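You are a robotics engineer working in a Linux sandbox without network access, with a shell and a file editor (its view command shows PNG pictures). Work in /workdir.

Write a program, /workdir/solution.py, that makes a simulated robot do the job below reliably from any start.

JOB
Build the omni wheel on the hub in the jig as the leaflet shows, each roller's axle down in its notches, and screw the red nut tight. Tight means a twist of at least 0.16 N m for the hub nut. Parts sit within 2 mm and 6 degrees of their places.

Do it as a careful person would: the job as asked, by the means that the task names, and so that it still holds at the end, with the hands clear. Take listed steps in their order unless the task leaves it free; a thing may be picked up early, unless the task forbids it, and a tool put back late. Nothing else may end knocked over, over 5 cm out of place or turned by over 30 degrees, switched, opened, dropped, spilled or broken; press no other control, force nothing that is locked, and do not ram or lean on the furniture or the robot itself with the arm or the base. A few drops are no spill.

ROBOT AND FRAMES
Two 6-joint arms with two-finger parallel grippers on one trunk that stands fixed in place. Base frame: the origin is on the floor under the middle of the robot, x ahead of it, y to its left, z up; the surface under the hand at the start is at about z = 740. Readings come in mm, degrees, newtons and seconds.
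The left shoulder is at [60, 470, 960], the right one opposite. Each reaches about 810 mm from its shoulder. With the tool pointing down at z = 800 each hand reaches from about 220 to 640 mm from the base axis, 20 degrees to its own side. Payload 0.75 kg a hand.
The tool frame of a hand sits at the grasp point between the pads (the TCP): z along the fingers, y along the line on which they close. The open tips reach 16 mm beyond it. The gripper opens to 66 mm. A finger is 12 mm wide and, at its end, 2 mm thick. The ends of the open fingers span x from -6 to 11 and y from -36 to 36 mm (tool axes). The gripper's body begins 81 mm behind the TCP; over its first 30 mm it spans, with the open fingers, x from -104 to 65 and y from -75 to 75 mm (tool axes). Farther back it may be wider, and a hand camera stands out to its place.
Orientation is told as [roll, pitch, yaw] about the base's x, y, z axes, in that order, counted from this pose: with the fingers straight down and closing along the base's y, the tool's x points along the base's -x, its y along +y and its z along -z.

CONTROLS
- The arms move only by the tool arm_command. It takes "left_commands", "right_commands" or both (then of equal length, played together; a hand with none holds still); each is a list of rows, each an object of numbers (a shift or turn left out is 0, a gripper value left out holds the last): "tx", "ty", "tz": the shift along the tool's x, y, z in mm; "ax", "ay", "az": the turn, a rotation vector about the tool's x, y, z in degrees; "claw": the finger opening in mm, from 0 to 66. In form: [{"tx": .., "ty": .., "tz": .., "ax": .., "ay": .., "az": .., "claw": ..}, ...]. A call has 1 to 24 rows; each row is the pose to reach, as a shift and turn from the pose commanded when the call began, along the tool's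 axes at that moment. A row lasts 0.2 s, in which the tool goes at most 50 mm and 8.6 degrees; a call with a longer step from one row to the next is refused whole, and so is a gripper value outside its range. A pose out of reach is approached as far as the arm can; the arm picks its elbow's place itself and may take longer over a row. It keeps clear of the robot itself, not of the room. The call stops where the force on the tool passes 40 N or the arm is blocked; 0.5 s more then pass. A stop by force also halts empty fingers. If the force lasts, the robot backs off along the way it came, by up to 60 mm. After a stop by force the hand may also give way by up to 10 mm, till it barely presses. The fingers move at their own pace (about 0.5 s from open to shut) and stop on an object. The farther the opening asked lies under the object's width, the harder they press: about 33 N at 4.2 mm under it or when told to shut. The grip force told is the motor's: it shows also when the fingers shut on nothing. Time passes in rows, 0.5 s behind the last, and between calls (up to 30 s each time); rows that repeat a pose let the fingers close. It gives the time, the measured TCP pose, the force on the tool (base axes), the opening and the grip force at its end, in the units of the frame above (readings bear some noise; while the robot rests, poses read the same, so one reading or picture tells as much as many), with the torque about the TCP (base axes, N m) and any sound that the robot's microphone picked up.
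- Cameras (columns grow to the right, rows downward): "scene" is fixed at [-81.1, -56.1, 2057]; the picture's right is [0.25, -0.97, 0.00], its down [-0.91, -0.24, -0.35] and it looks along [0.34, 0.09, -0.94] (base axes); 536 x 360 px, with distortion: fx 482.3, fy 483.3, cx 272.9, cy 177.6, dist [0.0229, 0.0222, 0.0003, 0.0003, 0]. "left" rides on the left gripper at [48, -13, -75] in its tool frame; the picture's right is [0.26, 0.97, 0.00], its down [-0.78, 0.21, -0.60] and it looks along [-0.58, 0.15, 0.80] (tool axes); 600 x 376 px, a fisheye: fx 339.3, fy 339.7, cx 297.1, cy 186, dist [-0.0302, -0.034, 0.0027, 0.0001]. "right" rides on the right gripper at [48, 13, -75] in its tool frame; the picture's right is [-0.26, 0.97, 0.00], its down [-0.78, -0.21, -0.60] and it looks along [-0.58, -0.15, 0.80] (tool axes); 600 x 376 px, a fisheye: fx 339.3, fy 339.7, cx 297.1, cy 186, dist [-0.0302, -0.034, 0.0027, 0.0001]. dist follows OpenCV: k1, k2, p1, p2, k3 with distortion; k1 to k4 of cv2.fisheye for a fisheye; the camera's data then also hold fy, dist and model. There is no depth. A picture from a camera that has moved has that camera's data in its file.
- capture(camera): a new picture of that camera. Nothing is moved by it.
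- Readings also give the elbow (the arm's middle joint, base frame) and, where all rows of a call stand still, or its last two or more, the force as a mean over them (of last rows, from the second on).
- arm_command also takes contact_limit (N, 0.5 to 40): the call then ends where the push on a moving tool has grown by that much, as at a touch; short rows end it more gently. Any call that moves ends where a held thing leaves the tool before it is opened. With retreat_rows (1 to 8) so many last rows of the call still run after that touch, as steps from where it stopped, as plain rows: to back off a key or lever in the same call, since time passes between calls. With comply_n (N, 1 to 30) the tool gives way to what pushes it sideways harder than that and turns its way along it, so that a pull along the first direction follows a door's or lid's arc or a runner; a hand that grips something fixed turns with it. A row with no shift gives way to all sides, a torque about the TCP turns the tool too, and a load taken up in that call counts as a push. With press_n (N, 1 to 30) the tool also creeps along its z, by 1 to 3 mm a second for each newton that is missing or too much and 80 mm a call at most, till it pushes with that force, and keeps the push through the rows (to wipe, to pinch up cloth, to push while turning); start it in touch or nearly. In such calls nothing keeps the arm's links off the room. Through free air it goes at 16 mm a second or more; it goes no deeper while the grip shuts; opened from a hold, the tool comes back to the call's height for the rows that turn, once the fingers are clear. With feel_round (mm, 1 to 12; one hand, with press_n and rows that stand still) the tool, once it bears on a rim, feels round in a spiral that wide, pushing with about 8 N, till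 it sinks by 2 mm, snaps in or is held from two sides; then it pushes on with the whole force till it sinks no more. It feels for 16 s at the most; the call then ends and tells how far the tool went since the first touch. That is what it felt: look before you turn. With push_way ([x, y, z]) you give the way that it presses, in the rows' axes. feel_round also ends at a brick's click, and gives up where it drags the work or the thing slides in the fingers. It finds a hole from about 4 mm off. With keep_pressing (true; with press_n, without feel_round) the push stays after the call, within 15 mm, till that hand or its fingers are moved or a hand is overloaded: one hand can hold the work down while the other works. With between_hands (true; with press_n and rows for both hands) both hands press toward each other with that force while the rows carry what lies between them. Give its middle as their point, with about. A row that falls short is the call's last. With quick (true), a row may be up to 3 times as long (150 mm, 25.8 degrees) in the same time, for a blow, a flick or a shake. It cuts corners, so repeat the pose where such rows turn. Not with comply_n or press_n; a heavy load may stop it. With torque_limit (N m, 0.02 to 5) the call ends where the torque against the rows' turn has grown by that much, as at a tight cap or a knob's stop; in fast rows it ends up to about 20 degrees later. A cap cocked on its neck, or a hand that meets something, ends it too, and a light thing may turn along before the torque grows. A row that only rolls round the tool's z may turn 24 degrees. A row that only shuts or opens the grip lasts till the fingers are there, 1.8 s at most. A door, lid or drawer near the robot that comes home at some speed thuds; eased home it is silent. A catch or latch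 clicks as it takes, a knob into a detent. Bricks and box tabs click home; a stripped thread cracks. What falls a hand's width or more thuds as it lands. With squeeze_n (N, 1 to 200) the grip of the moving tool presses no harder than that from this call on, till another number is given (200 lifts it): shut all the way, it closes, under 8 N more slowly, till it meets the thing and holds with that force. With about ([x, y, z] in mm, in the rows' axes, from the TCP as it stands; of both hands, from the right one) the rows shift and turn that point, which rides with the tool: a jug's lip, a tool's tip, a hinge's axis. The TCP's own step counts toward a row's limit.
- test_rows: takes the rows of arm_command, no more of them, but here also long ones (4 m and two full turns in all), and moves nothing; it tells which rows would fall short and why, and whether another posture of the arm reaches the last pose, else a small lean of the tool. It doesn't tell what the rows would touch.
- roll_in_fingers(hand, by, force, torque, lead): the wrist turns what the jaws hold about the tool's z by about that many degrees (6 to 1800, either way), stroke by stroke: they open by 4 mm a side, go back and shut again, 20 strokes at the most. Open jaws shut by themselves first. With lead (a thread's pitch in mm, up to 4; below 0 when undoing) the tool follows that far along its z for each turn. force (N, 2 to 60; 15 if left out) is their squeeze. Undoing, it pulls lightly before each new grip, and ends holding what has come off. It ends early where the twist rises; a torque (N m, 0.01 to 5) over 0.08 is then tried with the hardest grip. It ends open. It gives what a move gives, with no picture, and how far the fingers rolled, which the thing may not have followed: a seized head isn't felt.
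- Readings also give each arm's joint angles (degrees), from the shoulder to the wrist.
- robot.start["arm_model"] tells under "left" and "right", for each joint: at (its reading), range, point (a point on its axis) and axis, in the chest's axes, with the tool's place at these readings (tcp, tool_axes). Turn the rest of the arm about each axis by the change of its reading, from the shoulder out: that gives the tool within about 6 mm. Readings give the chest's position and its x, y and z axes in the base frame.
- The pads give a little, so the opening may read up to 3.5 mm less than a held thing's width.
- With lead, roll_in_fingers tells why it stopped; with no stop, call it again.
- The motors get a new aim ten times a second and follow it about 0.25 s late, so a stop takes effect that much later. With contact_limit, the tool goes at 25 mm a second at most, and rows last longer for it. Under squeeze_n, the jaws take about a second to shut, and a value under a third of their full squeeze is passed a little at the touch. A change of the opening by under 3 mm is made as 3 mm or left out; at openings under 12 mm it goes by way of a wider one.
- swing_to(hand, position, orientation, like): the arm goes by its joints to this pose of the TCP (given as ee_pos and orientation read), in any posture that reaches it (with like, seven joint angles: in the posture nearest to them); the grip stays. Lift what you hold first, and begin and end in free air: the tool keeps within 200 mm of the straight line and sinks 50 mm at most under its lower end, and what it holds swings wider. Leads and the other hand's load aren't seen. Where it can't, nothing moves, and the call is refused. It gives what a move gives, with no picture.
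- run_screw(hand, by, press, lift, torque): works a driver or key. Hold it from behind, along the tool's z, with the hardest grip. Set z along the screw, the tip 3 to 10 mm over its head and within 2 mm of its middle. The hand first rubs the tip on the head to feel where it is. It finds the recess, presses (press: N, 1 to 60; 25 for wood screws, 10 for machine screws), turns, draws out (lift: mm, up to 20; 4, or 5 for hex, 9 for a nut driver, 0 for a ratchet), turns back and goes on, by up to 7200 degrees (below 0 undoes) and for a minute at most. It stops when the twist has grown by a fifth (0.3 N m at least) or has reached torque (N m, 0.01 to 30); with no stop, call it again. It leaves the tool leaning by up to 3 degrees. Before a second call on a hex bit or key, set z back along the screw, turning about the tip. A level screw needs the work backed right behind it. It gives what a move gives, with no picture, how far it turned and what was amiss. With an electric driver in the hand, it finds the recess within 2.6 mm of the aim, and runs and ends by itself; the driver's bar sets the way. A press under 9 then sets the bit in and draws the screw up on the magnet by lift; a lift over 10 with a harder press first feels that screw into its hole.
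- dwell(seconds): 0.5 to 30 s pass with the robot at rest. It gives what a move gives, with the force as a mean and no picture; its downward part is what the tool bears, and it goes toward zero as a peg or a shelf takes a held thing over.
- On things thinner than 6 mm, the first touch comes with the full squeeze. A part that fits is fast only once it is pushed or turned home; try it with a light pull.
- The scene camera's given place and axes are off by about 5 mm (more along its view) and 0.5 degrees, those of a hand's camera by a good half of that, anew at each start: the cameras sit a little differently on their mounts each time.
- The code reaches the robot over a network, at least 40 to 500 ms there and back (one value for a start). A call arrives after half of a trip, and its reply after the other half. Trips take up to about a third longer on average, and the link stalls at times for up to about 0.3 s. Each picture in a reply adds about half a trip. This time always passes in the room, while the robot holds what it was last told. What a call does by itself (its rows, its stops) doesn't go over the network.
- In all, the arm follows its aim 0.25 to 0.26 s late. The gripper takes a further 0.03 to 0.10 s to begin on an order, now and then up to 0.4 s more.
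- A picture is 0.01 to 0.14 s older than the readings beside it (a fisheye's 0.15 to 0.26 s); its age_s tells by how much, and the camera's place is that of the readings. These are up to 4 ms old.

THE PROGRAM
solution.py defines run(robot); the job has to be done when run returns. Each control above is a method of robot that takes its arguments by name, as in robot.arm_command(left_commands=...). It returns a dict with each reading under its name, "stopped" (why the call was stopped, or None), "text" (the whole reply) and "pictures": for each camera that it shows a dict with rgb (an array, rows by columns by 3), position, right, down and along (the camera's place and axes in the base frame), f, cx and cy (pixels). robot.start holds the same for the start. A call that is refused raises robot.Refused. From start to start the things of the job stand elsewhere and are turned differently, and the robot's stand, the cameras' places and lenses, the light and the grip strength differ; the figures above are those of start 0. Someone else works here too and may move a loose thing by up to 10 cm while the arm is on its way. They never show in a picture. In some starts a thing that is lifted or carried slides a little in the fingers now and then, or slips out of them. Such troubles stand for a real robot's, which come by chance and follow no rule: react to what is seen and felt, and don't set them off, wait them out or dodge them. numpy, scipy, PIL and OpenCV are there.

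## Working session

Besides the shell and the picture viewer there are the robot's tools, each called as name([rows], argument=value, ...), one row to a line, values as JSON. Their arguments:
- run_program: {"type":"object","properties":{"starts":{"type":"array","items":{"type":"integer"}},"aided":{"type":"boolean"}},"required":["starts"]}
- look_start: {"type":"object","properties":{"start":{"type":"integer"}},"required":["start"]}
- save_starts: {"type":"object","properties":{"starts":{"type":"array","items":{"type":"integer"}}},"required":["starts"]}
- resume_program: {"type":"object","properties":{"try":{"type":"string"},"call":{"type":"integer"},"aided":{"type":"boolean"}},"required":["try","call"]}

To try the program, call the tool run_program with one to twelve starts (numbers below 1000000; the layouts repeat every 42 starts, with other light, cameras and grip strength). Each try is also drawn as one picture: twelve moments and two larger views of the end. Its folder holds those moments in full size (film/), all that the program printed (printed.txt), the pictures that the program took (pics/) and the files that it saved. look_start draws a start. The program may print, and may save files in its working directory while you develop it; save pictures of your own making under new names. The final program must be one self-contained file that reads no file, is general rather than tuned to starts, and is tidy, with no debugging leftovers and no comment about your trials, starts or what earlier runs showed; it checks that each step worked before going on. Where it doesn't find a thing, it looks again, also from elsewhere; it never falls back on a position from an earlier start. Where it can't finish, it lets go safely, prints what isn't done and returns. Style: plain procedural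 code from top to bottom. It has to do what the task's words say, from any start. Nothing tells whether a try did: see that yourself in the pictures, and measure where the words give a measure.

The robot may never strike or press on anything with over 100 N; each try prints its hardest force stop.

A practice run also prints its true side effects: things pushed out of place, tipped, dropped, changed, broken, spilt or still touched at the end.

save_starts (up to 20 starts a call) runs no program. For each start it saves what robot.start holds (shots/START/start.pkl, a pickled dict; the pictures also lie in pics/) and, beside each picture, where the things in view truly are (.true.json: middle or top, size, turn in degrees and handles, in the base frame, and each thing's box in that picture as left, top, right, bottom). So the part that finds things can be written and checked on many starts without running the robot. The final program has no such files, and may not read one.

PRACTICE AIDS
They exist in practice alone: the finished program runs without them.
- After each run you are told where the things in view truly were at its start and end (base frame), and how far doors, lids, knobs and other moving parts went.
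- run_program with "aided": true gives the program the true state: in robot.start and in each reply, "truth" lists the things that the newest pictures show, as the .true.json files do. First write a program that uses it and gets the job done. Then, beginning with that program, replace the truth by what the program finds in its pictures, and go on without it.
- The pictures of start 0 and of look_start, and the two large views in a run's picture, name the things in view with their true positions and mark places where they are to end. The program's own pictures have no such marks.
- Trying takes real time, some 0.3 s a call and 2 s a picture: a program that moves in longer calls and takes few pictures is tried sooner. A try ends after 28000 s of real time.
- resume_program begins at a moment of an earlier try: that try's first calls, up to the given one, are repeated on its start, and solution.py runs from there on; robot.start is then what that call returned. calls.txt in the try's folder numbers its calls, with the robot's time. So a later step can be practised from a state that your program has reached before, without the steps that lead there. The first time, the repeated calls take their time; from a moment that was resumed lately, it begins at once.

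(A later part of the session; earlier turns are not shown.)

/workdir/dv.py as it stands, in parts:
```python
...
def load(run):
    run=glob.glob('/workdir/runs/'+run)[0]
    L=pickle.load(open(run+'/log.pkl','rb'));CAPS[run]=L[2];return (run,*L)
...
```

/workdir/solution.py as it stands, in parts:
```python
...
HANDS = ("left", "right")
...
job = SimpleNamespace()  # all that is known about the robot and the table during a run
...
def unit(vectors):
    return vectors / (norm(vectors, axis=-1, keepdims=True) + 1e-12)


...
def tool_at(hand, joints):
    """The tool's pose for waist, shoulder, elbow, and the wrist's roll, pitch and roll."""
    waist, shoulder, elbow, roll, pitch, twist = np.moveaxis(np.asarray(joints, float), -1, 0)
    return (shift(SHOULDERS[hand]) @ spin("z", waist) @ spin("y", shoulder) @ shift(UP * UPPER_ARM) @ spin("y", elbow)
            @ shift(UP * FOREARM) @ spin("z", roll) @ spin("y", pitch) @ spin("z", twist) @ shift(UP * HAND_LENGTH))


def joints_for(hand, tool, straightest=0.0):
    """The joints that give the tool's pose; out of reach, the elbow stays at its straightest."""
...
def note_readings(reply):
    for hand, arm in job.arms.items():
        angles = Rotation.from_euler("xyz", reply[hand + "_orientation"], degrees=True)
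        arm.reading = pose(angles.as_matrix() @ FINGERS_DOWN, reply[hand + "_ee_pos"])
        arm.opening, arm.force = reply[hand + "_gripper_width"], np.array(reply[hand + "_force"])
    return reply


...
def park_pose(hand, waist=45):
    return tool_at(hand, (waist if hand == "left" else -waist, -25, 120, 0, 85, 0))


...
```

```bash
cd /workdir && cat runs/038_start37/calls.txt runs/038_start37/printed.txt; ls runs/038_start37 runs/038_start37/pics; cat src/j_job.py; cat src/e_motion.py
```

```text
1 1.9 s swing_to
Stopped: it found no way there; nothing moved. Not done: the notched plate, the rollers, the star plate, the nut.
runs/038_start37:
calls.txt
film
film.png
pics
printed.txt
solution.py

runs/038_start37/pics:
000_left.json
000_left.png
000_right.json
000_right.png
000_scene.json
000_scene.png
# ------------------------------------------------------------------ the job

def prepare(robot):
    job.robot, job.things, job.fixtures, job.rejected = robot, [], [], []
    job.arms = {hand: SimpleNamespace(turn=np.eye(3), offset=np.zeros(3), sway=0, parked=True, held=None) for hand in HANDS}
    note_readings(robot.start)
    for hand, arm in job.arms.items():
        arm.told_mount = arm.mount = inv(arm.reading) @ camera_pose(robot.start["pictures"][hand])
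    for hand in HANDS:
        swing(hand, park_pose(hand))
    find_hub()
    survey()


def pockets(plate):
    return plate.pose @ spin("z", np.arange(0, 360, 45)) @ shift(SEAT)


def pick_cost(roller):
    return min(easiest_picks(hand, roller).costs.min() for hand in HANDS)


def behind_hub(roller):
    place = roller.pose[:3, 3]
    return norm(place - job.hub.pose[:3, 3]) < 170 and min(norm((place - SHOULDERS[hand])[:2]) for hand in HANDS) > 645


def fetch_from_behind_hub():
    """Moves the rollers that the wheel is going to put out of reach to better places, the easiest first."""
    wheel = make_thing(NOTCHED, job.hub.pose @ shift(UP * FLANGE_TOP))
    wheel.measured = wheel.fitted = True
    for _ in range(12):
        far = [roller for roller in loose(ROLLER) if behind_hub(roller) and (roller.measured or examine(roller, ROLLER.viewing))]
        far = sorted(((pick_cost(roller), roller) for roller in far), key=lambda entry: entry[0])
        job.things.append(wheel)
        hindered = [roller for cost, roller in far if pick_cost(roller) > min(cost + 3, 12)]
        seats = [make_seat(roller, frame) for roller in hindered[:1] for frame in pockets(wheel)]
        forget(wheel)
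        if not hindered:
            return
        plan = plan_relay(hindered[0], seats)
        if not np.isfinite(plan.cost):
            for roller in hindered:
                roller.give = min(roller.give + 3, 9)
        elif take(hindered[0], plan):
            put_down(plan.hand, plan.spot)


def mount_notched_plate():
    fetch_from_behind_hub()
    bring(NOTCHED, [job.hub.pose @ shift(UP * FLANGE_TOP)], seat_plate)


def fitted_rollers():
    return [thing for thing in job.things if thing.fitted and thing.model is ROLLER]


def mount_roller():
    empty = [seat for seat in pockets(job.top) if all(norm(seat - roller.pose) > 10 for roller in fitted_rollers())]
    bring(ROLLER, empty, seat_roller)


def inspect_rollers():
    """Looks the wheel over; tells whether all eight rollers are down in their notches."""
    hand, view = go_and_look(job.top.pose[:3, 3], 85)
    seen = sight_wheel(hand, view, 16)
    for roller in [roller for roller in fitted_rollers() if not (seen and roller_in_seat(view, roller, roller.pose))]:
        check_roller(*go_and_look(roller.pose[:3, 3], 50), roller, roller.pose)
    return len(fitted_rollers()) == 8


def mount_rollers():
    for _ in range(14):
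        if len(fitted_rollers()) == 8 and inspect_rollers():
            return
        mount_roller()
    raise Trouble("the rollers would not stay in their notches")


def mount_star_plate():
    bring(STAR, [job.top.pose @ shift(UP * NOTCHED_HEIGHT)], seat_plate)


def mount_nut():
    seat = job.top.pose @ shift(UP * STAR_HEIGHT)
    for _ in range(3):
        nut = bring(NUT, [seat], start_nut)
        if screw_nut(nut, seat):
            return
        nut.pose = shift(UP * -8) @ seat
        seek_on_wheel(*go_and_look(seat[:3, 3], 70), nut)
    raise Trouble("the nut would not stay on the stud")


def clear_hands():
    """Lays down what the hands still hold and parks them."""
    for hand in HANDS:
        if holding(hand):
            put_down(hand)
        park(hand)


def run(robot):
    steps = [("the notched plate", mount_notched_plate), ("the rollers", mount_rollers),
             ("the star plate", mount_star_plate), ("the nut", mount_nut)]
    try:
        prepare(robot)
        while steps:
            steps[0][1]()
            steps.pop(0)
        print("The wheel is built and its nut is tight.")
    except (Trouble, robot.Refused) as trouble:
        print("Stopped: %s. Not done: %s." % (trouble, ", ".join(name for name, _ in steps)))
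    try:
        clear_hands()
    except robot.Refused as refusal:
        print("The hands could not be cleared: %s." % refusal)
# ------------------------------------------------------------------ moving the arms
# Each arm has three poses: its aim (what the motors are told), its reading, and its true pose,
# which is the reading corrected by what the hand's camera last saw of the hub or the wheel.

UPPER_ARM, FOREARM, HAND_LENGTH = 305.94, 300.0, 199.7
FINGERS_DOWN = np.diag([-1.0, 1.0, -1.0])
TRUNK = [prism(oblong(300, 700) - (112, 0), TABLE, 838)]  # the slab that carries the arms, with a margin


def tool_at(hand, joints):
    """The tool's pose for waist, shoulder, elbow, and the wrist's roll, pitch and roll."""
    waist, shoulder, elbow, roll, pitch, twist = np.moveaxis(np.asarray(joints, float), -1, 0)
    return (shift(SHOULDERS[hand]) @ spin("z", waist) @ spin("y", shoulder) @ shift(UP * UPPER_ARM) @ spin("y", elbow)
            @ shift(UP * FOREARM) @ spin("z", roll) @ spin("y", pitch) @ spin("z", twist) @ shift(UP * HAND_LENGTH))


def joints_for(hand, tool, straightest=0.0):
    """The joints that give the tool's pose; out of reach, the elbow stays at its straightest."""
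    x, y, z = np.moveaxis(tool[..., :3, 3] - HAND_LENGTH * tool[..., :3, 2] - SHOULDERS[hand], -1, 0)
    bend = (x * x + y * y + z * z - UPPER_ARM ** 2 - FOREARM ** 2) / (2 * UPPER_ARM * FOREARM)
    elbow = np.arccos(np.clip(bend, -1, np.cos(np.radians(straightest))))
    shoulder = np.arctan2(np.hypot(x, y), z) - np.arctan2(FOREARM * np.sin(elbow), UPPER_ARM + FOREARM * np.cos(elbow))
    waist, shoulder, elbow = np.degrees([np.arctan2(y, x), shoulder, elbow])
    wrist = spin("y", -shoulder - elbow) @ spin("z", -waist) @ tool
    angles = np.degrees([np.arctan2(wrist[..., 1, 2], wrist[..., 0, 2]), np.arccos(wrist[..., 2, 2].clip(-1, 1)),
                         np.arctan2(wrist[..., 2, 1], -wrist[..., 2, 0])])
    return np.stack([waist, shoulder, elbow, *angles], -1)


def as_true(hand, reading):
    arm = job.arms[hand]
    return pose(arm.turn @ reading[..., :3, :3], reading[..., :3, 3] + arm.offset)


def as_read(hand, true):
    arm = job.arms[hand]
    return pose(arm.turn.T @ true[..., :3, :3], true[..., :3, 3] - arm.offset)


def tool_now(hand):
    return as_true(hand, job.arms[hand].reading)


def note_readings(reply):
    for hand, arm in job.arms.items():
        angles = Rotation.from_euler("xyz", reply[hand + "_orientation"], degrees=True)
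        arm.reading = pose(angles.as_matrix() @ FINGERS_DOWN, reply[hand + "_ee_pos"])
        arm.opening, arm.force = reply[hand + "_gripper_width"], np.array(reply[hand + "_force"])
    return reply


def with_sag(hand, joints, rising):
    """The aim at which the soft arm comes to these joints; its shoulder lags most while it rises."""
    reach = norm((tool_at(hand, joints)[:3, 3] - SHOULDERS[hand])[:2])
    shoulder = 0.15 + 0.0035 * reach if rising else 0.0006 * reach
    return tool_at(hand, joints - np.array([0, shoulder, 0.5, 0, 0, 0]))


def swing(hand, aim):
    """Moves by the joints in free air; this also fixes the aim that later rows count from."""
    angles = Rotation.from_matrix(aim[:3, :3] @ FINGERS_DOWN).as_euler("xyz", degrees=True)
    note_readings(job.robot.swing_to(hand=hand, position=aim[:3, 3].tolist(), orientation=angles.tolist()))
    job.arms[hand].aim = aim


def stay(hand):
    """Sets the aim to where the arm is, which lets go of any push; close to the trunk, the hand backs off first."""
    arm = job.arms[hand]
    try:
        swing(hand, with_sag(hand, joints_for(hand, arm.reading, 12), False))
    except job.robot.Refused:
        note_readings(job.robot.arm_command(**{hand + "_commands": [{"tz": -20}, {"tz": -45}]}))
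        swing(hand, with_sag(hand, joints_for(hand, arm.reading, 12), False))


def send(hand, aims, claw=None, **options):
    """Plays the aims as rows and tells whether they ran to their end."""
    arm = job.arms[hand]
    path, last = [], arm.aim
    for aim in aims:
        step, turn = aim[:3, 3] - last[:3, 3], turn_between(last, aim)
        count = max(1, int(np.ceil(max(norm(step) / 45, norm(turn) / 7))))
        path += [shift(step * share) @ turned(last, turn * share) for share in np.arange(1, count + 1) / count]
        last = aim
    for first in range(0, len(path), 24):
        rows = []
        for aim in path[first:first + 24]:
            change = inv(arm.aim) @ aim
            values = np.r_[change[:3, 3], Rotation.from_matrix(change[:3, :3]).as_rotvec(degrees=True)]
            rows.append(dict(zip(("tx", "ty", "tz", "ax", "ay", "az"), values.tolist())))
            if claw is not None:
                rows[-1]["claw"] = float(claw)
        reply = note_readings(job.robot.arm_command(**{hand + "_commands": rows}, **options))
        arm.aim, arm.stopped = aim, reply["stopped"] or ""
        if reply["stopped"] or "out of reach" in reply["text"]:
            stay(hand)
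            return False
    return True


def follow(hand, path, claw=None, **options):
    """Takes the tool through true poses, allowing for the arm's sag."""
    joints = joints_for(hand, np.array([job.arms[hand].reading, *as_read(hand, np.array(path))]), 13)
    rising = np.diff(joints[:, 1]) < -0.05
    job.arms[hand].sway = 0
    return send(hand, [with_sag(hand, *step) for step in zip(joints[1:], rising)], claw, **options)


def move_straight(hand, step, claw=None):
    """A straight move that begins gently, for leaving a tight place."""
    shares = np.linspace(0, 1, 3 + int(norm(step) / 8))[1:] ** 1.5
    return follow(hand, shift(shares[:, None] * step) @ tool_now(hand), claw)


def nudge(hand, step):
    """Shifts the aim by a small step without turning it; a sideways reversal first takes up the waist's friction."""
    arm = job.arms[hand]
    sideways = np.cross(UP, arm.reading[:3, 3] - SHOULDERS[hand])
    sway = step @ unit(sideways)
    if abs(sway) > 0.25:
        step = step + (np.sign(sway) - arm.sway) * 0.0017 * sideways
        arm.sway = np.sign(sway)
    return send(hand, [shift(step) @ arm.aim])


def obstacles(hand, but=None, give=0.0):
    """The solids of the trunk and of all on the table; loose rollers, which can be pushed aside, count as smaller by give."""
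    solids = job.fixtures + solids_at(shift(job.arms[hand].offset), TRUNK)
    for thing in job.things:
        if thing is not but and all(thing is not arm.held for arm in job.arms.values()):
            shrink = (0, 0, 0, give * (thing.model is ROLLER and not thing.fitted))
            bodies = solids_at(thing.pose, thing.model.solids if thing.measured else [thing.model.bulk])
            solids += [(planes + shrink, corners) for planes, corners in bodies]
    return solids


def travel(hand, goal, claw=None):
    """Goes to a true pose over whatever is in the way, no higher than needed, and arrives from above."""
    arm = job.arms[hand]
    start = tool_now(hand)
    ends = joints_for(hand, np.array([arm.reading, as_read(hand, goal)]), 13)
    count = 4 * int(np.ceil(max(abs(ends[1] - ends[0]) / (3.2, 4, 7, 6.5, 6.5, 6.5)) + 1e-3))
    path = as_true(hand, tool_at(hand, np.linspace(*ends, count + 1)))
    path[:, 2, 3] = np.linspace(start[2, 3], goal[2, 3], count + 1)

    points = np.vstack([gripper_points(opening) for opening in {arm.opening, claw or arm.opening}])
    if arm.held:
        points = np.vstack([points, placed(arm.in_hand, arm.held.model.shell)])
    lifts = np.arange(0, 200, 10)
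    gaps = clearance((shift(lifts[:, None, None] * UP) @ path).reshape(-1, 4, 4), points, obstacles(hand), 18).reshape(len(lifts), -1)
    run = np.r_[0, np.cumsum(norm(np.diff(placed(path, points[::10]), axis=0), axis=2).max(1))]
    wanted = np.minimum(np.minimum(gaps[0, 0] + 0.4 * run, gaps[0, -1] + 0.4 * (run[-1] - run)), 17) - 0.5
    needed = lifts[(gaps < wanted).sum(0).clip(None, len(lifts) - 1)]
    needed = (needed - 0.7 * (abs(run - run[:, None]) - 25).clip(0)).max(1)

    route = shift(needed[:, None] * UP) @ path
    route = [*route[0 if needed[0] > 3 else 4:-1:4], shift(UP * max(needed[-1], 9)) @ goal, shift(UP * 4) @ goal, goal, goal]
    arm.parked = False
    return follow(hand, route, claw)


def park_pose(hand, waist=45):
    return tool_at(hand, (waist if hand == "left" else -waist, -25, 120, 0, 85, 0))


def park(hand):
    """Takes the hand up and aside, out of the other's way and out of the scene camera's view."""
    if not job.arms[hand].parked:
        travel(hand, as_true(hand, park_pose(hand)))
        job.arms[hand].parked = True


def use(hand):
    park("left" if hand == "right" else "right")


def lead_point(hand):
    """Where the origin of the hand's load is; with no load, the point between the finger tips."""
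    arm = job.arms[hand]
    return placed(tool_now(hand), arm.in_hand[:3, 3] if arm.held else TIPS)


def glide(hand, goal, way, until, stride=3.5, steer=0.6, push=6):
    """Steps the lead point along the way toward its goal, until it is that far short of it.

    Each step corrects the drift across the way, toward and away from the shoulder only gently, as
    the elbow jumps when it reverses. A point that is held up is pushed with some newtons and then
    relieved. The result is how far short it ended.
    """
    arm = job.arms[hand]
    outward = unit((goal - SHOULDERS[hand]) * (1, 1, 0))
    lag, free = 0.0, np.clip(arm.force[2], 3, 6)
    for _ in range(30):
        here = lead_point(hand)
        short = (goal - here) @ way
        if short < until + 0.8 or lag > 3 + push or lag > 3 and arm.force[2] > free + push:
            break
        step = min(stride, short - until)
        across = steer * (goal - here - short * way)
        across -= (across @ outward - np.clip(across @ outward, -0.3 * step, 0.3 * step)) * outward
        if not nudge(hand, step * way + across):
            lag = 0.0
            break
        lag = max(0.0, lag + step + (here - lead_point(hand)) @ way)
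    if lag > 6 or lag > 3 and arm.force[2] > free + 3:
        nudge(hand, -lag * way)
    return float((goal - lead_point(hand)) @ way)


def set_claw(hand, opening, **options):
    send(hand, [job.arms[hand].aim], opening, **options)
```

View /workdir/runs/038_start37/film.png

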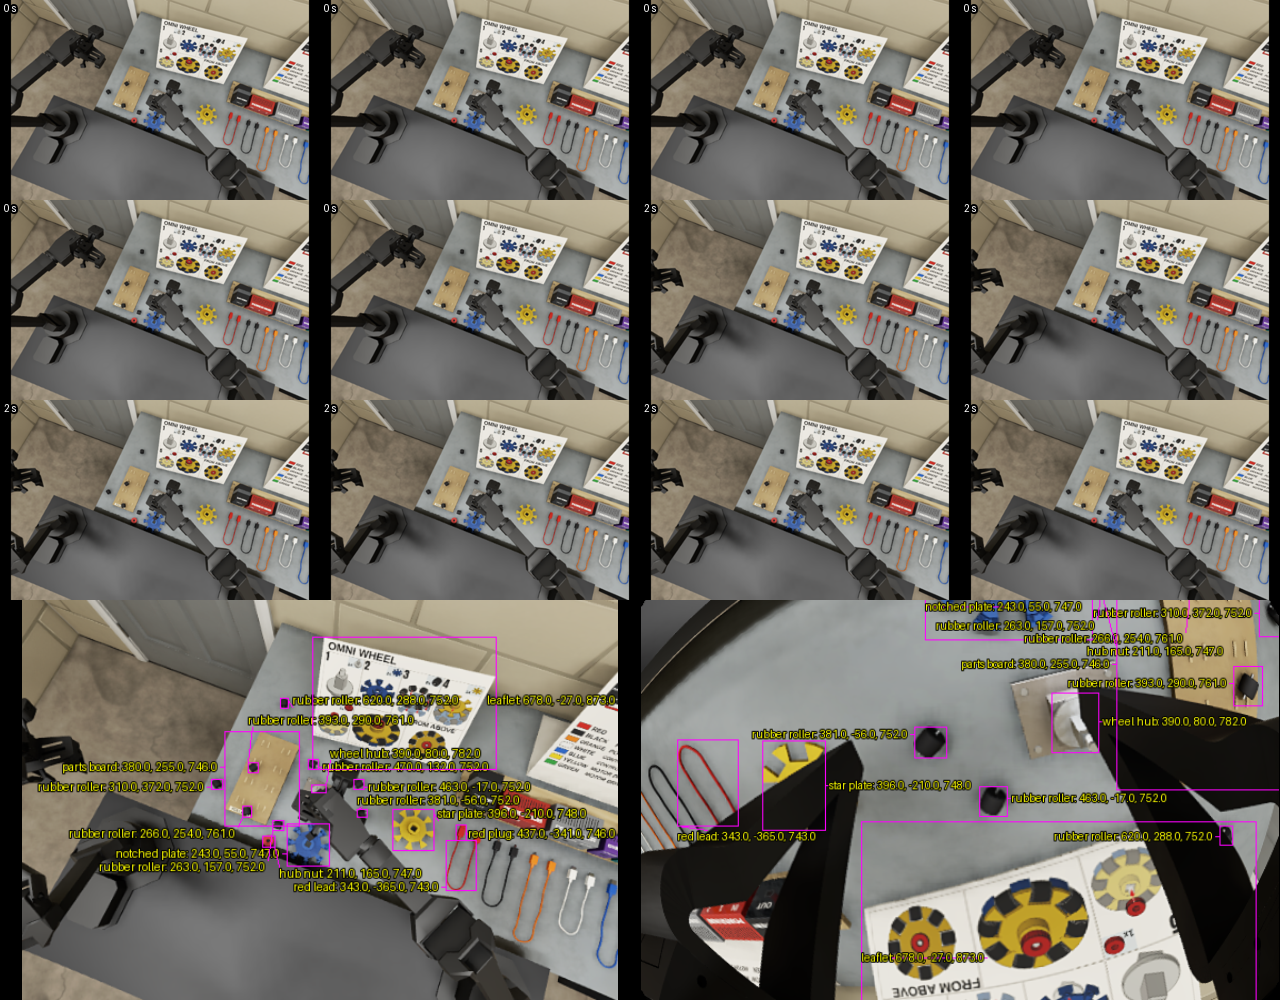

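View /workdir/runs/038_start38/film.png

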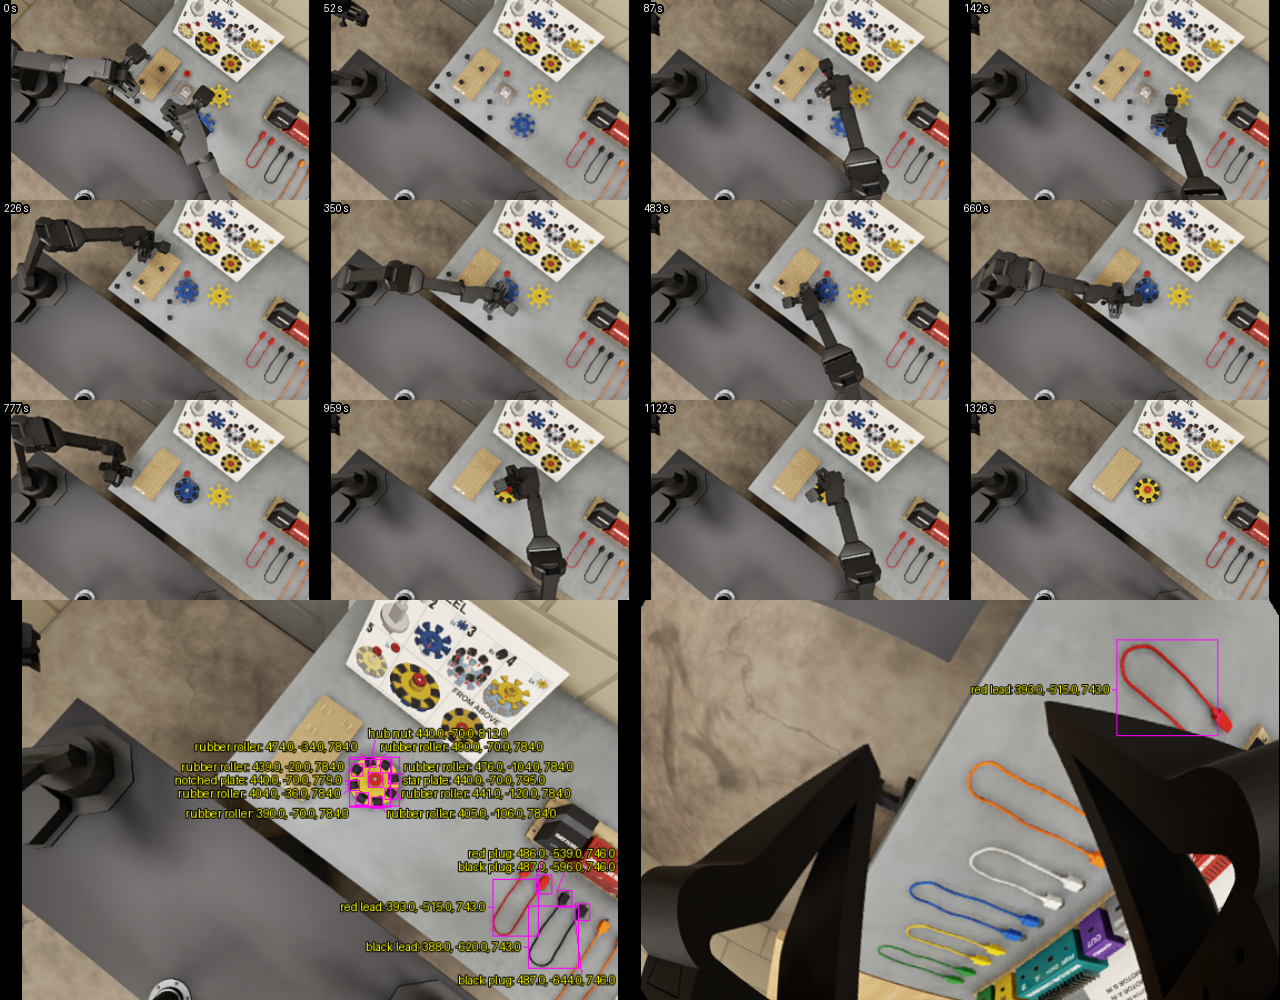

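save_starts(starts=[37,79,121,163])

```text
shots/37: start.pkl, pics/000_scene.true.json, pics/000_right.true.json, pics/000_left.true.json
shots/79: start.pkl, pics/000_scene.true.json, pics/000_right.true.json, pics/000_left.true.json
shots/121: start.pkl, pics/000_scene.true.json, pics/000_right.true.json, pics/000_left.true.json
shots/163: start.pkl, pics/000_scene.true.json, pics/000_right.true.json, pics/000_left.true.json
```

```bash
cd /workdir && python3 - <<'E'
import pickle,glob,os
for d in sorted(glob.glob('shots/*'),key=lambda s:int(os.path.basename(s))):
    s=pickle.load(open(d+'/start.pkl','rb'))
    print(os.path.basename(d), s['left_ee_pos'], s['left_orientation'], s['left_joint angles'], '|', s['right_ee_pos'], s['right_orientation'], s['right_joint angles'])
E
```

```text
0 [324.8, 140.2, 1057.7] [0.8, 0.6, -0.2] [51.3, 13.3, 0.0, 73.0, 0.0, 94.7, 51.1] | [323.5, -139.5, 1026.3] [-0.6, 0.6, 0.3] [51.4, 13.2, 0.0, 79.2, 0.1, 88.5, 51.1]
1 [317.2, 154.4, 1047.0] [0.6, 0.7, -0.2] [50.7, 9.9, 0.0, 79.9, 0.2, 91.1, 50.5] | [386.9, -154.2, 976.0] [-0.6, 0.6, 0.2] [44.0, 20.5, 0.0, 78.0, 0.0, 82.4, 43.7]
2 [348.6, 49.3, 974.8] [0.8, 0.5, -0.3] [55.6, 33.1, 0.0, 57.8, 0.0, 90.2, 55.3] | [378.3, -317.3, 1042.6] [-0.4, 0.7, 0.1] [25.6, -0.6, 0.0, 94.1, 0.0, 87.3, 25.4]
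3 [300.3, 185.7, 1092.0] [0.5, 0.6, -0.2] [49.7, 3.4, 0.0, 79.7, 0.1, 97.7, 49.5] | [325.9, -136.0, 1046.5] [-0.8, 0.5, 0.2] [51.5, 14.0, 0.0, 74.2, 0.0, 92.8, 51.3]
4 [346.9, 60.0, 974.7] [0.8, 0.6, -0.3] [55.0, 30.7, 0.0, 61.9, 0.0, 88.5, 54.6] | [393.9, -278.6, 1046.1] [-0.5, 0.7, 0.2] [29.9, 5.5, 0.0, 85.8, 0.0, 89.6, 29.6]
5 [273.5, 92.7, 1054.0] [0.8, 0.4, -0.2] [60.5, 15.5, 0.0, 70.5, 0.0, 94.9, 60.3] | [330.1, -123.2, 1010.4] [-0.7, 0.5, 0.2] [52.1, 16.7, 0.0, 77.1, 0.0, 87.0, 51.8]
6 [349.7, 228.7, 1055.1] [0.6, 0.7, -0.1] [39.8, 4.1, 0.0, 86.0, 0.0, 91.0, 39.6] | [338.1, -98.0, 975.4] [-0.8, 0.6, 0.2] [53.2, 22.6, 0.0, 74.9, 0.0, 83.5, 52.9]
7 [301.7, 184.8, 1106.5] [0.6, 0.5, -0.1] [49.7, 4.1, 0.0, 76.0, 0.0, 100.7, 49.6] | [348.3, -54.5, 1008.0] [-0.7, 0.6, 0.3] [55.2, 32.2, 0.0, 53.0, 0.1, 95.8, 54.9]
8 [350.4, 227.8, 1074.9] [0.6, 0.7, -0.2] [39.8, 4.3, 0.0, 81.9, 0.0, 94.7, 39.6] | [345.7, -67.3, 1015.0] [-0.8, 0.6, 0.2] [54.6, 29.1, 0.0, 56.7, 0.1, 95.2, 54.3]
9 [328.5, 129.9, 1019.4] [0.7, 0.4, -0.1] [51.7, 15.3, 0.0, 77.4, -0.1, 88.1, 51.5] | [268.4, -104.7, 1068.2] [-0.7, 0.5, 0.4] [60.3, 12.9, 0.0, 71.6, 0.1, 96.5, 59.9]
10 [322.8, 324.2, 1026.7] [0.5, 0.7, -0.1] [29.1, -10.0, 0.0, 107.6, 0.0, 83.4, 28.9] | [287.4, -20.6, 1047.8] [-0.9, 0.4, 0.3] [63.1, 33.5, 0.0, 43.0, 0.0, 104.6, 62.8]
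11 [303.3, 182.2, 1073.9] [0.7, 0.5, -0.1] [49.8, 4.1, 0.0, 82.3, 0.0, 94.5, 49.7] | [335.4, -108.9, 975.5] [-0.8, 0.5, 0.2] [52.7, 20.5, 0.0, 78.2, 0.0, 82.4, 52.4]
12 [414.1, 336.1, 1039.5] [0.2, 0.9, -0.1] [20.6, 4.4, 0.0, 88.6, 0.1, 88.0, 20.5] | [348.8, -46.7, 974.6] [-0.8, 0.5, 0.2] [55.7, 33.6, 0.0, 56.8, 0.0, 90.5, 55.4]
13 [403.5, 390.3, 1033.9] [0.0, 0.8, 0.0] [13.0, -0.5, 0.0, 95.7, 0.2, 85.7, 12.9] | [349.2, -45.8, 1006.3] [-0.9, 0.6, 0.3] [55.7, 34.5, 0.0, 49.3, 0.0, 97.3, 55.4]
14 [350.7, 31.5, 974.7] [0.9, 0.5, -0.3] [56.5, 37.5, 0.0, 50.0, -0.1, 93.5, 56.2] | [423.5, -321.2, 1004.3] [-0.3, 0.7, 0.2] [22.2, 7.7, 0.0, 91.0, 0.1, 82.2, 22.0]
15 [414.5, 262.9, 1031.3] [0.5, 0.8, -0.1] [30.3, 10.7, 0.0, 81.8, 0.0, 88.5, 30.1] | [285.9, -38.3, 1054.1] [-0.8, 0.5, 0.3] [62.3, 28.7, 0.0, 49.9, 0.1, 102.3, 62.0]
16 [331.4, 122.3, 1042.4] [0.8, 0.5, -0.2] [52.0, 17.0, 0.0, 70.6, 0.0, 93.4, 51.8] | [261.6, -123.3, 1070.2] [-0.6, 0.4, 0.2] [59.8, 8.7, 0.0, 77.0, 0.0, 95.0, 59.6]
17 [322.0, 144.6, 1016.0] [0.7, 0.5, -0.2] [51.1, 12.3, 0.0, 82.4, 0.0, 86.2, 50.9] | [337.7, -101.6, 1012.8] [-0.8, 0.6, 0.3] [53.0, 21.3, 0.0, 69.6, 0.0, 90.0, 52.7]
18 [337.1, 102.4, 975.5] [0.7, 0.5, -0.2] [53.0, 21.7, 0.0, 76.2, 0.0, 83.0, 52.8] | [311.8, -164.9, 1100.8] [-0.6, 0.6, 0.3] [50.4, 8.5, 0.0, 71.4, 0.1, 101.0, 50.1]
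19 [269.1, 105.2, 1064.4] [0.8, 0.5, -0.2] [60.2, 12.8, 0.0, 72.4, 0.1, 95.7, 59.9] | [266.0, -112.8, 1064.5] [-0.7, 0.3, 0.3] [60.1, 11.0, 0.0, 75.0, 0.0, 94.8, 59.7]
20 [326.6, 133.1, 1014.2] [0.7, 0.7, -0.2] [51.6, 14.8, 0.0, 79.3, 0.1, 87.0, 51.4] | [316.4, -156.0, 1032.7] [-0.5, 0.5, 0.2] [50.7, 9.5, 0.0, 83.1, 0.1, 88.2, 50.5]
21 [396.9, 326.8, 1031.0] [0.4, 0.8, -0.1] [23.1, 2.1, 0.0, 93.1, -0.1, 85.7, 22.9] | [350.7, -35.8, 974.9] [-0.8, 0.5, 0.2] [56.2, 36.4, 0.0, 52.0, 0.0, 92.6, 55.9]
22 [260.4, 125.3, 1081.5] [0.8, 0.5, -0.2] [59.8, 8.6, 0.0, 74.9, 0.1, 97.4, 59.6] | [326.0, -133.6, 1011.3] [-0.6, 0.4, 0.1] [51.7, 14.4, 0.0, 80.3, 0.0, 86.0, 51.5]
23 [340.2, 91.9, 975.6] [0.8, 0.6, -0.2] [53.4, 23.9, 0.0, 72.8, 0.0, 84.3, 53.2] | [354.9, -220.1, 1041.5] [-0.7, 0.6, 0.2] [40.3, 5.9, 0.0, 86.2, -0.1, 88.8, 40.1]
24 [318.1, 152.9, 1050.7] [0.6, 0.5, -0.2] [50.8, 10.2, 0.0, 78.7, 0.1, 91.9, 50.6] | [341.9, -83.3, 975.7] [-0.7, 0.3, 0.2] [54.0, 25.5, 0.0, 70.2, -0.1, 85.1, 53.7]
25 [385.0, 159.9, 975.8] [0.7, 0.7, -0.2] [43.7, 19.5, 0.0, 79.6, 0.0, 81.9, 43.4] | [323.4, -141.1, 1036.0] [-0.5, 0.5, 0.2] [51.3, 12.6, 0.0, 78.1, 0.1, 90.0, 51.0]
26 [381.2, 168.8, 975.8] [0.7, 0.6, -0.1] [43.2, 17.7, 0.0, 82.2, 0.0, 81.0, 43.0] | [327.5, -129.5, 1018.0] [-0.6, 0.6, 0.2] [51.8, 15.2, 0.0, 77.8, 0.2, 87.8, 51.5]
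27 [428.9, 332.1, 1027.8] [0.3, 0.8, -0.2] [20.5, 7.4, 0.0, 86.8, 0.0, 86.6, 20.3] | [281.4, -61.5, 1046.4] [-0.8, 0.4, 0.2] [61.6, 22.5, 0.0, 61.4, 0.0, 97.0, 61.3]
28 [322.3, 144.0, 1029.6] [0.7, 0.5, -0.1] [51.2, 12.2, 0.0, 80.0, 0.0, 88.7, 51.1] | [342.0, -82.9, 1007.4] [-0.8, 0.5, 0.3] [54.0, 25.3, 0.0, 64.4, 0.0, 91.3, 53.6]
29 [412.7, 335.4, 1001.5] [0.3, 0.7, -0.1] [20.9, 4.9, 0.0, 95.2, 0.0, 80.8, 20.8] | [350.0, -36.5, 974.6] [-0.8, 0.6, 0.3] [56.2, 36.1, 0.0, 52.5, 0.1, 92.4, 55.8]
30 [323.3, 141.9, 1053.8] [0.7, 0.7, -0.2] [51.2, 12.8, 0.0, 74.5, 0.1, 93.7, 51.0] | [328.8, -127.3, 1024.8] [-0.7, 0.5, 0.2] [51.9, 15.7, 0.0, 75.8, 0.0, 89.3, 51.6]
31 [367.2, 269.0, 1024.0] [0.6, 0.7, -0.1] [33.2, 2.5, 0.0, 93.9, -0.1, 84.6, 33.1] | [346.2, -65.2, 996.7] [-0.8, 0.5, 0.3] [54.8, 29.4, 0.0, 59.8, 0.0, 91.8, 54.4]
37 [375.0, 388.2, 1020.6] [0.3, 0.7, 0.0] [14.6, -5.3, 0.0, 103.7, -0.1, 82.4, 14.6] | [287.1, 16.6, 974.0] [-0.9, 0.5, 0.3] [64.9, 41.0, 0.0, 43.9, 0.1, 96.1, 64.6]
79 [334.9, 432.9, 1055.8] [0.2, 0.7, 0.0] [7.8, -14.9, 0.0, 106.8, -0.1, 88.9, 7.7] | [285.9, 37.9, 974.4] [-0.7, 0.4, 0.3] [66.0, 48.7, 0.0, 29.5, 0.1, 102.6, 65.7]
121 [356.7, 454.8, 1032.8] [0.1, 0.8, 0.0] [3.0, -10.9, 0.0, 107.3, -0.1, 84.4, 3.0] | [287.9, 2.7, 999.4] [-0.8, 0.5, 0.4] [64.2, 37.6, 0.0, 45.2, 0.1, 98.2, 63.8]
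163 [380.7, 429.6, 1060.3] [0.2, 0.7, 0.0] [7.2, -6.3, 0.0, 97.3, -0.1, 89.9, 7.2] | [287.2, 23.8, 1000.1] [-0.9, 0.5, 0.3] [65.3, 45.6, 0.0, 30.5, 0.1, 105.0, 65.0]
```

```bash
cd /workdir && grep -n "swing(" src/*.py; python3 - <<'E'
import pickle,glob,os
import numpy as np
exec(open('solution.py').read())
def stray(hand,a,b):
    P=tool_at(hand,np.linspace(a,b,41))[:,:3,3]
    d=unit(P[-1]-P[0]); r=P-P[0]
    return norm(r-np.outer(r@d,d),axis=1).max(), P[:,2].min(), P[:,0].max()
out=[]
for d in sorted(glob.glob('shots/*'),key=lambda s:int(os.path.basename(s))):
    s=pickle.load(open(d+'/start.pkl','rb'))
    job.arms={h:SimpleNamespace() for h in HANDS}
    note_readings(s)
    for h in HANDS:
        e=joints_for(h,np.array([job.arms[h].reading,park_pose(h)]))
        m=e.mean(0)
        out.append((stray(h,*e)[0],os.path.basename(d),h,np.round(stray(h,*e)),np.round(stray(h,e[0],m)),np.round(stray(h,m,e[1]))))
for o in sorted(out,key=lambda o:-o[0])[:12]: print(o[1:])
E
```

```text
src/e_motion.py:59:def swing(hand, aim):
src/e_motion.py:70:        swing(hand, with_sag(hand, joints_for(hand, arm.reading, 12), False))
src/e_motion.py:73:        swing(hand, with_sag(hand, joints_for(hand, arm.reading, 12), False))
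src/j_job.py:10:        swing(hand, park_pose(hand))
('79', 'right', array([243., 974., 462.]), array([ 78., 974., 462.]), array([  61., 1011.,  444.]))
('163', 'right', array([ 234., 1000.,  453.]), array([  75., 1000.,  453.]), array([  59., 1011.,  435.]))
('37', 'right', array([221., 974., 443.]), array([ 71., 974., 443.]), array([  55., 1011.,  425.]))
('121', 'right', array([212., 999., 435.]), array([ 68., 999., 435.]), array([  52., 1011.,  416.]))
('10', 'right', array([ 201., 1011.,  423.]), array([  64., 1048.,  423.]), array([  49., 1011.,  406.]))
('14', 'left', array([194., 975., 451.]), array([ 61., 975., 451.]), array([  48., 1011.,  419.]))
('21', 'right', array([191., 975., 448.]), array([ 60., 975., 448.]), array([  47., 1011.,  416.]))
('29', 'right', array([191., 975., 447.]), array([ 60., 975., 447.]), array([  47., 1011.,  416.]))
('15', 'right', array([ 188., 1011.,  411.]), array([  60., 1054.,  411.]), array([  46., 1011.,  394.]))
('13', 'right', array([ 187., 1006.,  442.]), array([  59., 1006.,  443.]), array([  46., 1011.,  411.]))
('12', 'right', array([183., 975., 440.]), array([ 58., 975., 440.]), array([  45., 1011.,  409.]))
('2', 'left', array([182., 975., 439.]), array([ 57., 975., 439.]), array([  44., 1011.,  408.]))
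```

```bash
cd /workdir && cat src/i_nut.py src/h_handle.py
```

```text
# ------------------------------------------------------------------ the nut

PITCH = 1.5
TWIST = 0.24  # N m at which the nut counts as tight, with a good margin


def turn_nut(hand, stroke):
    """Turns the nut along the stroke with the hardest grip; tells whether the twist stopped it."""
    set_claw(hand, 0, squeeze_n=200)
    drops = 1 + PITCH * STROKE_STEP * np.arange(len(stroke)) / 360
    follow(hand, (shift(-drops[:, None] * UP) @ stroke)[1:], torque_limit=TWIST)
    return "torque" in job.arms[hand].stopped


def release_nut(hand):
    set_claw(hand, 50)
    job.arms[hand].held = None
    move_straight(hand, 20 * UP)


def sight_nut(hand, nut, seat):
    """Measures how high the nut stands on the stud; tells whether it is there."""
    view = look(hand)
    if not sight_wheel(hand, view, 12):
        return False
    seen = search(view, NUT, [nut.pose], grid([0], [0], spread(6, 1)), [], (0.3, 0.3, 5, 1, 1, 0.01), tries=1, blur=1.2)
    if seen.share > 0.5 and norm((seen.pose - seat)[:2, 3]) < 1.5:
        nut.pose = shift(UP * (seen.pose - seat)[2, 3]) @ seat
        return True
    return False


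def lower_nut(hand, seat, stud_top):
    """Lowers the nut over the stud, centring it under a light push; tells whether it seems to be on."""
    glide(hand, seat[:3, 3], -UP, stud_top - 8, stride=1.5, steer=0.4, push=2)
    for play in (0.6, 0.8, 1.1, 1.5):
        watch_load(hand)
        error = lead_point(hand) - seat[:3, 3]
        if not holding(hand) or norm(error[:2]) < play and error[2] < stud_top - 1.5:
            return holding(hand)
        nudge(hand, error * (-1, -1, 0) - UP)
    return False


def start_nut(nut, plan):
    """Sets the nut on the stud and gives it a first turn, in which it strays unless it is on; tells whether it is."""
    hand, seat = plan.hand, plan.seat.pose
    arm = job.arms[hand]
    stud_top = job.hub.pose[2, 3] + STUD_TOP - seat[2, 3]
    arm.turn, arm.offset = arm.at_wheel
    for _ in range(4):
        options = stroke_options(hand, shift(UP * (stud_top - 3.5)) @ seat, present_grasp(hand))
        if not (holding(hand) and np.isfinite(options.costs[0])):
            return False
        stroke = options.tools[0]
        if hover(hand, stroke[0] @ arm.in_hand, 16) and line_up(hand, seat, stud_top + 2, (0.8, 0.8)):
            if lower_nut(hand, seat, stud_top):
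                turn_nut(hand, stroke)
                if not (watch_load(hand, 16) and norm((nut.pose - seat)[:2, 3]) > 2.5):
                    nut.pose = shift(UP * (stud_top - 4.5)) @ seat
                    release_nut(hand)
                    return True
            move_straight(hand, 18 * UP)
    return False


def screw_nut(nut, seat):
    """Screws the nut down on its seat until the twist stops two strokes in a row; tells whether it stayed on the stud.

    Near the seat the strokes are short, so that fingers that slip on the tight nut stay on it.
    """
    stops, strokes_at_seat = [], 0
    for _ in range(60):
        options = {hand: stroke_options(hand, nut.pose, NUT.grasps) for hand in HANDS}
        hand = min(HANDS, key=lambda hand: options[hand].costs.min() + job.arms[hand].parked)
        arm, stroke = job.arms[hand], inv(nut.pose) @ options[hand].tools[options[hand].costs.argmin()]
        use(hand)
        arm.turn, arm.offset = arm.at_wheel
        for height in (18, 35, None):
            if not height:
                return False
            travel(hand, shift(UP * height) @ nut.pose @ stroke[0], 50)
            if sight_nut(hand, nut, seat):
                break
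        gap = max((nut.pose - seat)[2, 3], 0)
        if gap < 1 and (stops[-2:] == [True] * 2 or strokes_at_seat > 9 and any(stops[-5:])):
            return True
        if stops[-5:] == [True] * 5 or strokes_at_seat > 14:
            break
        stroke = nut.pose @ stroke[:int((90 + 240 * gap / PITCH * (True not in stops[-3:])) / STROKE_STEP)]
        if abs(glide(hand, placed(stroke[0], TIPS), -UP, 0.5, stride=4)) < 3:
            stops.append(turn_nut(hand, stroke))
            strokes_at_seat += gap < 1
        release_nut(hand)
    raise Trouble("the nut would not screw down tight")


# ------------------------------------------------------------------ taking and putting

def holding(hand):
    """Tells whether the hand still has its load; a lost one has to be found again, under the hand at first."""
    arm, thing = job.arms[hand], job.arms[hand].held
    if thing and arm.opening < 17:
        place = lead_point(hand)
        thing.pose, thing.measured = shift((*place[:2], floor_under(place) + thing.model.lift)), False
        arm.held = None
    return arm.held is not None


def backed(tool, distance):
    return tool @ shift((0, 0, -distance))


def take(thing, plan):
    """Takes the thing as planned and lifts it a little; tells whether the hand has it."""
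    hand, grasp = plan.hand, plan.grasp
    arm = job.arms[hand]
    use(hand)
    thing.pose = plan.pick @ inv(grasp)
    for attempt in range(3):
        before = thing.pose
        if not travel(hand, backed(before @ grasp, 30 if attempt else 36), plan.opening):
            thing.measured, thing.doubts = False, thing.doubts + 1
            return False
        if not measure(hand, look(hand), thing, 20) or norm(turn_between(thing.pose @ grasp, plan.pick)) > 12:
            return False
        if norm((thing.pose - before)[:3, 3]) < 4 and norm(turn_between(thing.pose, before)) < 3:
            break
    tool = thing.pose @ grasp
    glide(hand, placed(tool, TIPS), tool[:3, 2], 8, stride=6)
    if abs(glide(hand, placed(tool, TIPS), tool[:3, 2], 0.3, stride=3, steer=0.3)) < 3:
        set_claw(hand, 0, squeeze_n=12)
    if abs(arm.opening - plan.width + 1) > 4.5:
        set_claw(hand, plan.opening)
        move_straight(hand, -30 * tool[:3, 2])
        thing.measured = False
        return False
    arm.held, arm.in_hand, arm.source = thing, inv(tool_now(hand)) @ thing.pose, thing.pose
    arm.in_hand[1, 3] = 0
    move_straight(hand, 25 * UP)
    if holding(hand):
        measure_in_hand(hand, look(hand))
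    return holding(hand)


def let_go(hand):
    """Opens the fingers as widely as there is room for, and lifts them off the thing."""
    arm, tool = job.arms[hand], tool_now(hand)
    thing, openings = arm.held, arm.opening + 1 + SPARES
    thing.pose = tool @ arm.in_hand
    rooms = [clearance(tool[None], gripper_points(opening), solids_around(hand, thing, thing.pose), 2)[0] for opening in openings]
    set_claw(hand, openings[np.argmax(rooms + 0.15 * SPARES)])
    arm.held = None
    move_straight(hand, 32 * UP)


def present_grasp(hand):
    arm = job.arms[hand]
    return make_grasps([inv(arm.in_hand)], arm.opening + 1)


def tool_for(hand, frame):
    """The cost and the tool's pose for putting the hand's load at frame."""
    options = place_options(hand, job.arms[hand].held, frame, present_grasp(hand))
    return options.costs[0], options.tools[0]


def put_down(hand, choice=None):
    """Lays the hand's load on the table: at the chosen pose, else at a free spot, else where it was taken."""
    arm, thing = job.arms[hand], job.arms[hand].held
    frame, (cost, tool) = choice, tool_for(hand, choice) if choice is not None else (np.inf, None)
    if not np.isfinite(cost):
        frame, (cost, tool) = min(((spot, tool_for(hand, spot)) for spot in free_spots(thing)),
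                                  key=lambda option: option[1][0], default=(None, (np.inf, None)))
    if not np.isfinite(cost):
        frame, tool = arm.source, arm.source @ inv(arm.in_hand)
    travel(hand, shift(UP * 18) @ tool)
    if holding(hand):
        glide(hand, frame[:3, 3], -UP, -14, stride=4, push=4)
    if holding(hand):
        let_go(hand)
        thing.pose = shift(np.r_[thing.pose[:2, 3], frame[2, 3]])
        thing.measured, thing.moves, thing.give = False, thing.moves + 1, 0.0


def watch_load(hand, reach=4):
    """Takes a look at the wheel and at the load; tells whether both were seen."""
    if not holding(hand):
        return False
    view = look(hand)
    return all([sight_wheel(hand, view, reach), measure_in_hand(hand, view)])


def hover(hand, frame, height):
    """Brings the load to this height over frame, and straightens it there; tells whether it is there."""
    arm = job.arms[hand]
    axis = arm.held.model.axis
    arm.turn, arm.offset = arm.at_wheel
    for attempt in range(5):
        tool = frame @ inv(arm.in_hand)
        if not np.isfinite(posture_costs(hand, tool[None])[0]):
            return False
        travel(hand, shift(UP * (height + 12 * (attempt == 0))) @ tool)
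        seen = watch_load(hand, 20 if attempt == 0 else 8)
        if not arm.held:
            return False
        askew = np.degrees(norm(np.cross(arm.held.pose[:3, axis], frame[:3, axis])))
        if seen and attempt and norm((arm.held.pose - frame)[:2, 3]) < 3 + 1.5 * attempt and askew < 1.5 + 0.5 * attempt:
            return True
    return False


def line_up(hand, seat, height, play):
    """Lowers the load to this height over its seat, and steers it to within the play along the seat's x and y."""
    glide(hand, seat[:3, 3], -UP, height + 1, stride=4, steer=0.7)
    for _ in range(7):
        watch_load(hand)
        error = placed(inv(seat), lead_point(hand))
        if not job.arms[hand].held or (abs(error[:2]) < play).all() and error[2] < height + 2.5:
            break
        nudge(hand, seat[:3, :3] @ (-0.7 * error[0], -0.7 * error[1], 0.6 * (height - error[2])))
    return holding(hand)


def seat_roller(roller, plan):
    """Lowers the roller into its pocket; tells whether its axle is then down in the notches."""
    hand, seat = plan.hand, plan.seat.pose
    for _ in range(4):
        cost, tool = tool_for(hand, seat)
        if not (np.isfinite(cost) and hover(hand, tool @ job.arms[hand].in_hand, 28) and line_up(hand, seat, 15.5, (1.6, 0.7))):
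            return False
        for height in (9.5, 2):
            glide(hand, seat[:3, 3], -UP, height, stride=3, steer=0.4, push=3)
            watch_load(hand)
            radial, _, short = placed(inv(seat), lead_point(hand))
            if not holding(hand) or short > height + 3.2:
                break
        if not holding(hand):
            return False
        if short < 5.5 and abs(radial) < 2.5:
            let_go(hand)
            return check_roller(hand, look(hand), roller, seat)
        move_straight(hand, (30 - short) * UP)
        if not holding(hand):
            return False
    return False


def roller_in_seat(view, roller, seat):
    """Tells whether the view shows the barrel in this seat, and steel, not the blue floor, in its notches."""
    roller.pose = seat
    blockers, steel = in_the_way(roller), []
    for side in (1, -1):
        points = placed(seat, grid([0], side * np.linspace(13, 15.7, 4), [1]))
        points = in_sight(view, points, blockers + solids_at(seat, ROLLER.solids[1:]))
        if len(points) > 1:
            colours = sampled(view.smooth, project(view, points + spread(0.8, 0.8)[:, None, None] * seat[:3, 0])).mean(1)
            steel.append((colours[:, 0] > 0.7 * colours[:, 2]).any())
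    seen = fit(view, FLANKS, seat, blockers, (1, 0.01, 0.2, 0.01, 0.01, 0.2), (4, 3, 2, 2))
    least_count, least_share = (8, 0.4) if steel else (20, 0.8)
    return all(steel) and seen.count >= least_count and seen.share > least_share and norm((seen.pose - seat)[:3, 3]) < 1.3


def check_roller(hand, view, roller, seat):
    """Looks, if need be from several places, whether the roller is in its seat; if not, notes where it is."""
    for distance in (45, 70, None):
        roller.fitted = sight_wheel(hand, view, 12) and roller_in_seat(view, roller, seat)
        if roller.fitted:
            return True
        if distance:
            hand, view = go_and_look(seat[:3, 3], distance)
    roller.pose = shift(UP * 6) @ seat
    seek_on_wheel(hand, view, roller)
    return False


def rehearse(plan):
    """Sights the wheel with the empty hand in the posture in which the plate will hide it."""
    use(plan.hand)
    arm = job.arms[plan.hand]
    arm.turn, arm.offset = arm.at_wheel
    over_shank = shift(UP * (job.hub.pose[2, 3] + SHANK_TOP - plan.seat.pose[2, 3])) @ plan.place
    for distance, reach in ((45, 20), (12, 8)):
        travel(plan.hand, backed(over_shank, distance), 56)
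        if not sight_wheel(plan.hand, look(plan.hand), reach):
            return False
    return True


def seat_plate(plate, plan):
    """Lowers the plate over the stud onto the square shank; tells whether it then lies flat on its seat."""
    hand, seat = plan.hand, plan.seat.pose
    arm = job.arms[hand]
    frame = plan.place @ inv(plan.grasp)
    shank_top = job.hub.pose[2, 3] + SHANK_TOP - seat[2, 3]
    arm.turn, arm.offset = arm.at_wheel
    for attempt in range(4):
        travel(hand, shift(UP * (shank_top + 24)) @ frame @ inv(arm.in_hand))
        if not holding(hand) or not measure_in_hand(hand, look(hand)):
            return False
        if norm(turn_between(plate.pose, frame)) < 1 + 0.3 * attempt and norm((plate.pose - frame)[:2, 3]) < 3:
            break
    glide(hand, seat[:3, 3], -UP, shank_top + 0.5)
    short = glide(hand, seat[:3, 3], -UP, 0.5, steer=0, push=12)
    if not holding(hand):
        return False
    if short > shank_top - 6:
        move_straight(hand, (shank_top + 24 - short) * UP)
        return False
    let_go(hand)
    plate.pose, plate.fitted, job.top = frame, True, plate
    for tolerance in (1.4, 2.0, 2.5, 2.5):
        if plate_is_down(hand, plate, tolerance):
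            return True
        press_plate(hand, plan)
    raise Trouble("the %s sticks on the hub" % plate.model.name)


def plate_is_down(hand, plate, tolerance):
    """Measures how far the hub stands out of the plate."""
    for distance in (60, 85):
        _, view = go_and_look(job.hub.pose[:3, 3] + 45 * UP, distance, [hand])
        if sight_wheel(hand, view, 16):
            seen = search(view, HUB_TOP, [job.hub.pose], grid([0], [0], spread(10, 1)), solids_at(plate.pose, plate.model.solids),
                          (0.02, 0.02, 5, 0.01, 0.01, 0.5), tries=1, blur=1.2)
            if seen.share > 0.45 and abs((seen.pose - job.hub.pose)[2, 3]) < tolerance:
                return True
    return False


def press_plate(hand, plan):
    """Presses the plate down with the open finger tips, beside its boss."""
    travel(hand, shift(UP * 30) @ plan.place, 48)
    glide(hand, placed(plan.place, TIPS), -UP, -12, push=12)
    move_straight(hand, 32 * UP)


def bring(model, frames, seat_it):
    """Brings a part of this kind to one of the frames and seats it; gives the part."""
    is_plate = model in (NOTCHED, STAR)
    for attempt in range(12):
        thing = locate(model)
        plan = plan_move(thing, [make_seat(thing, frame, 1 + is_plate * (1 + attempt)) for frame in frames])
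        if not np.isfinite(plan.cost):
            thing.doubts, thing.give = thing.doubts + 0.4, min(thing.give + 3, 9)
            survey()
        elif (not (plan.seat and is_plate) or rehearse(plan)) and take(thing, plan):
            if plan.seat and seat_it(thing, plan):
                return thing
            if holding(plan.hand):
                put_down(plan.hand, None if plan.seat else plan.spot)
    raise Trouble("the %s would not go into place" % model.name)
```

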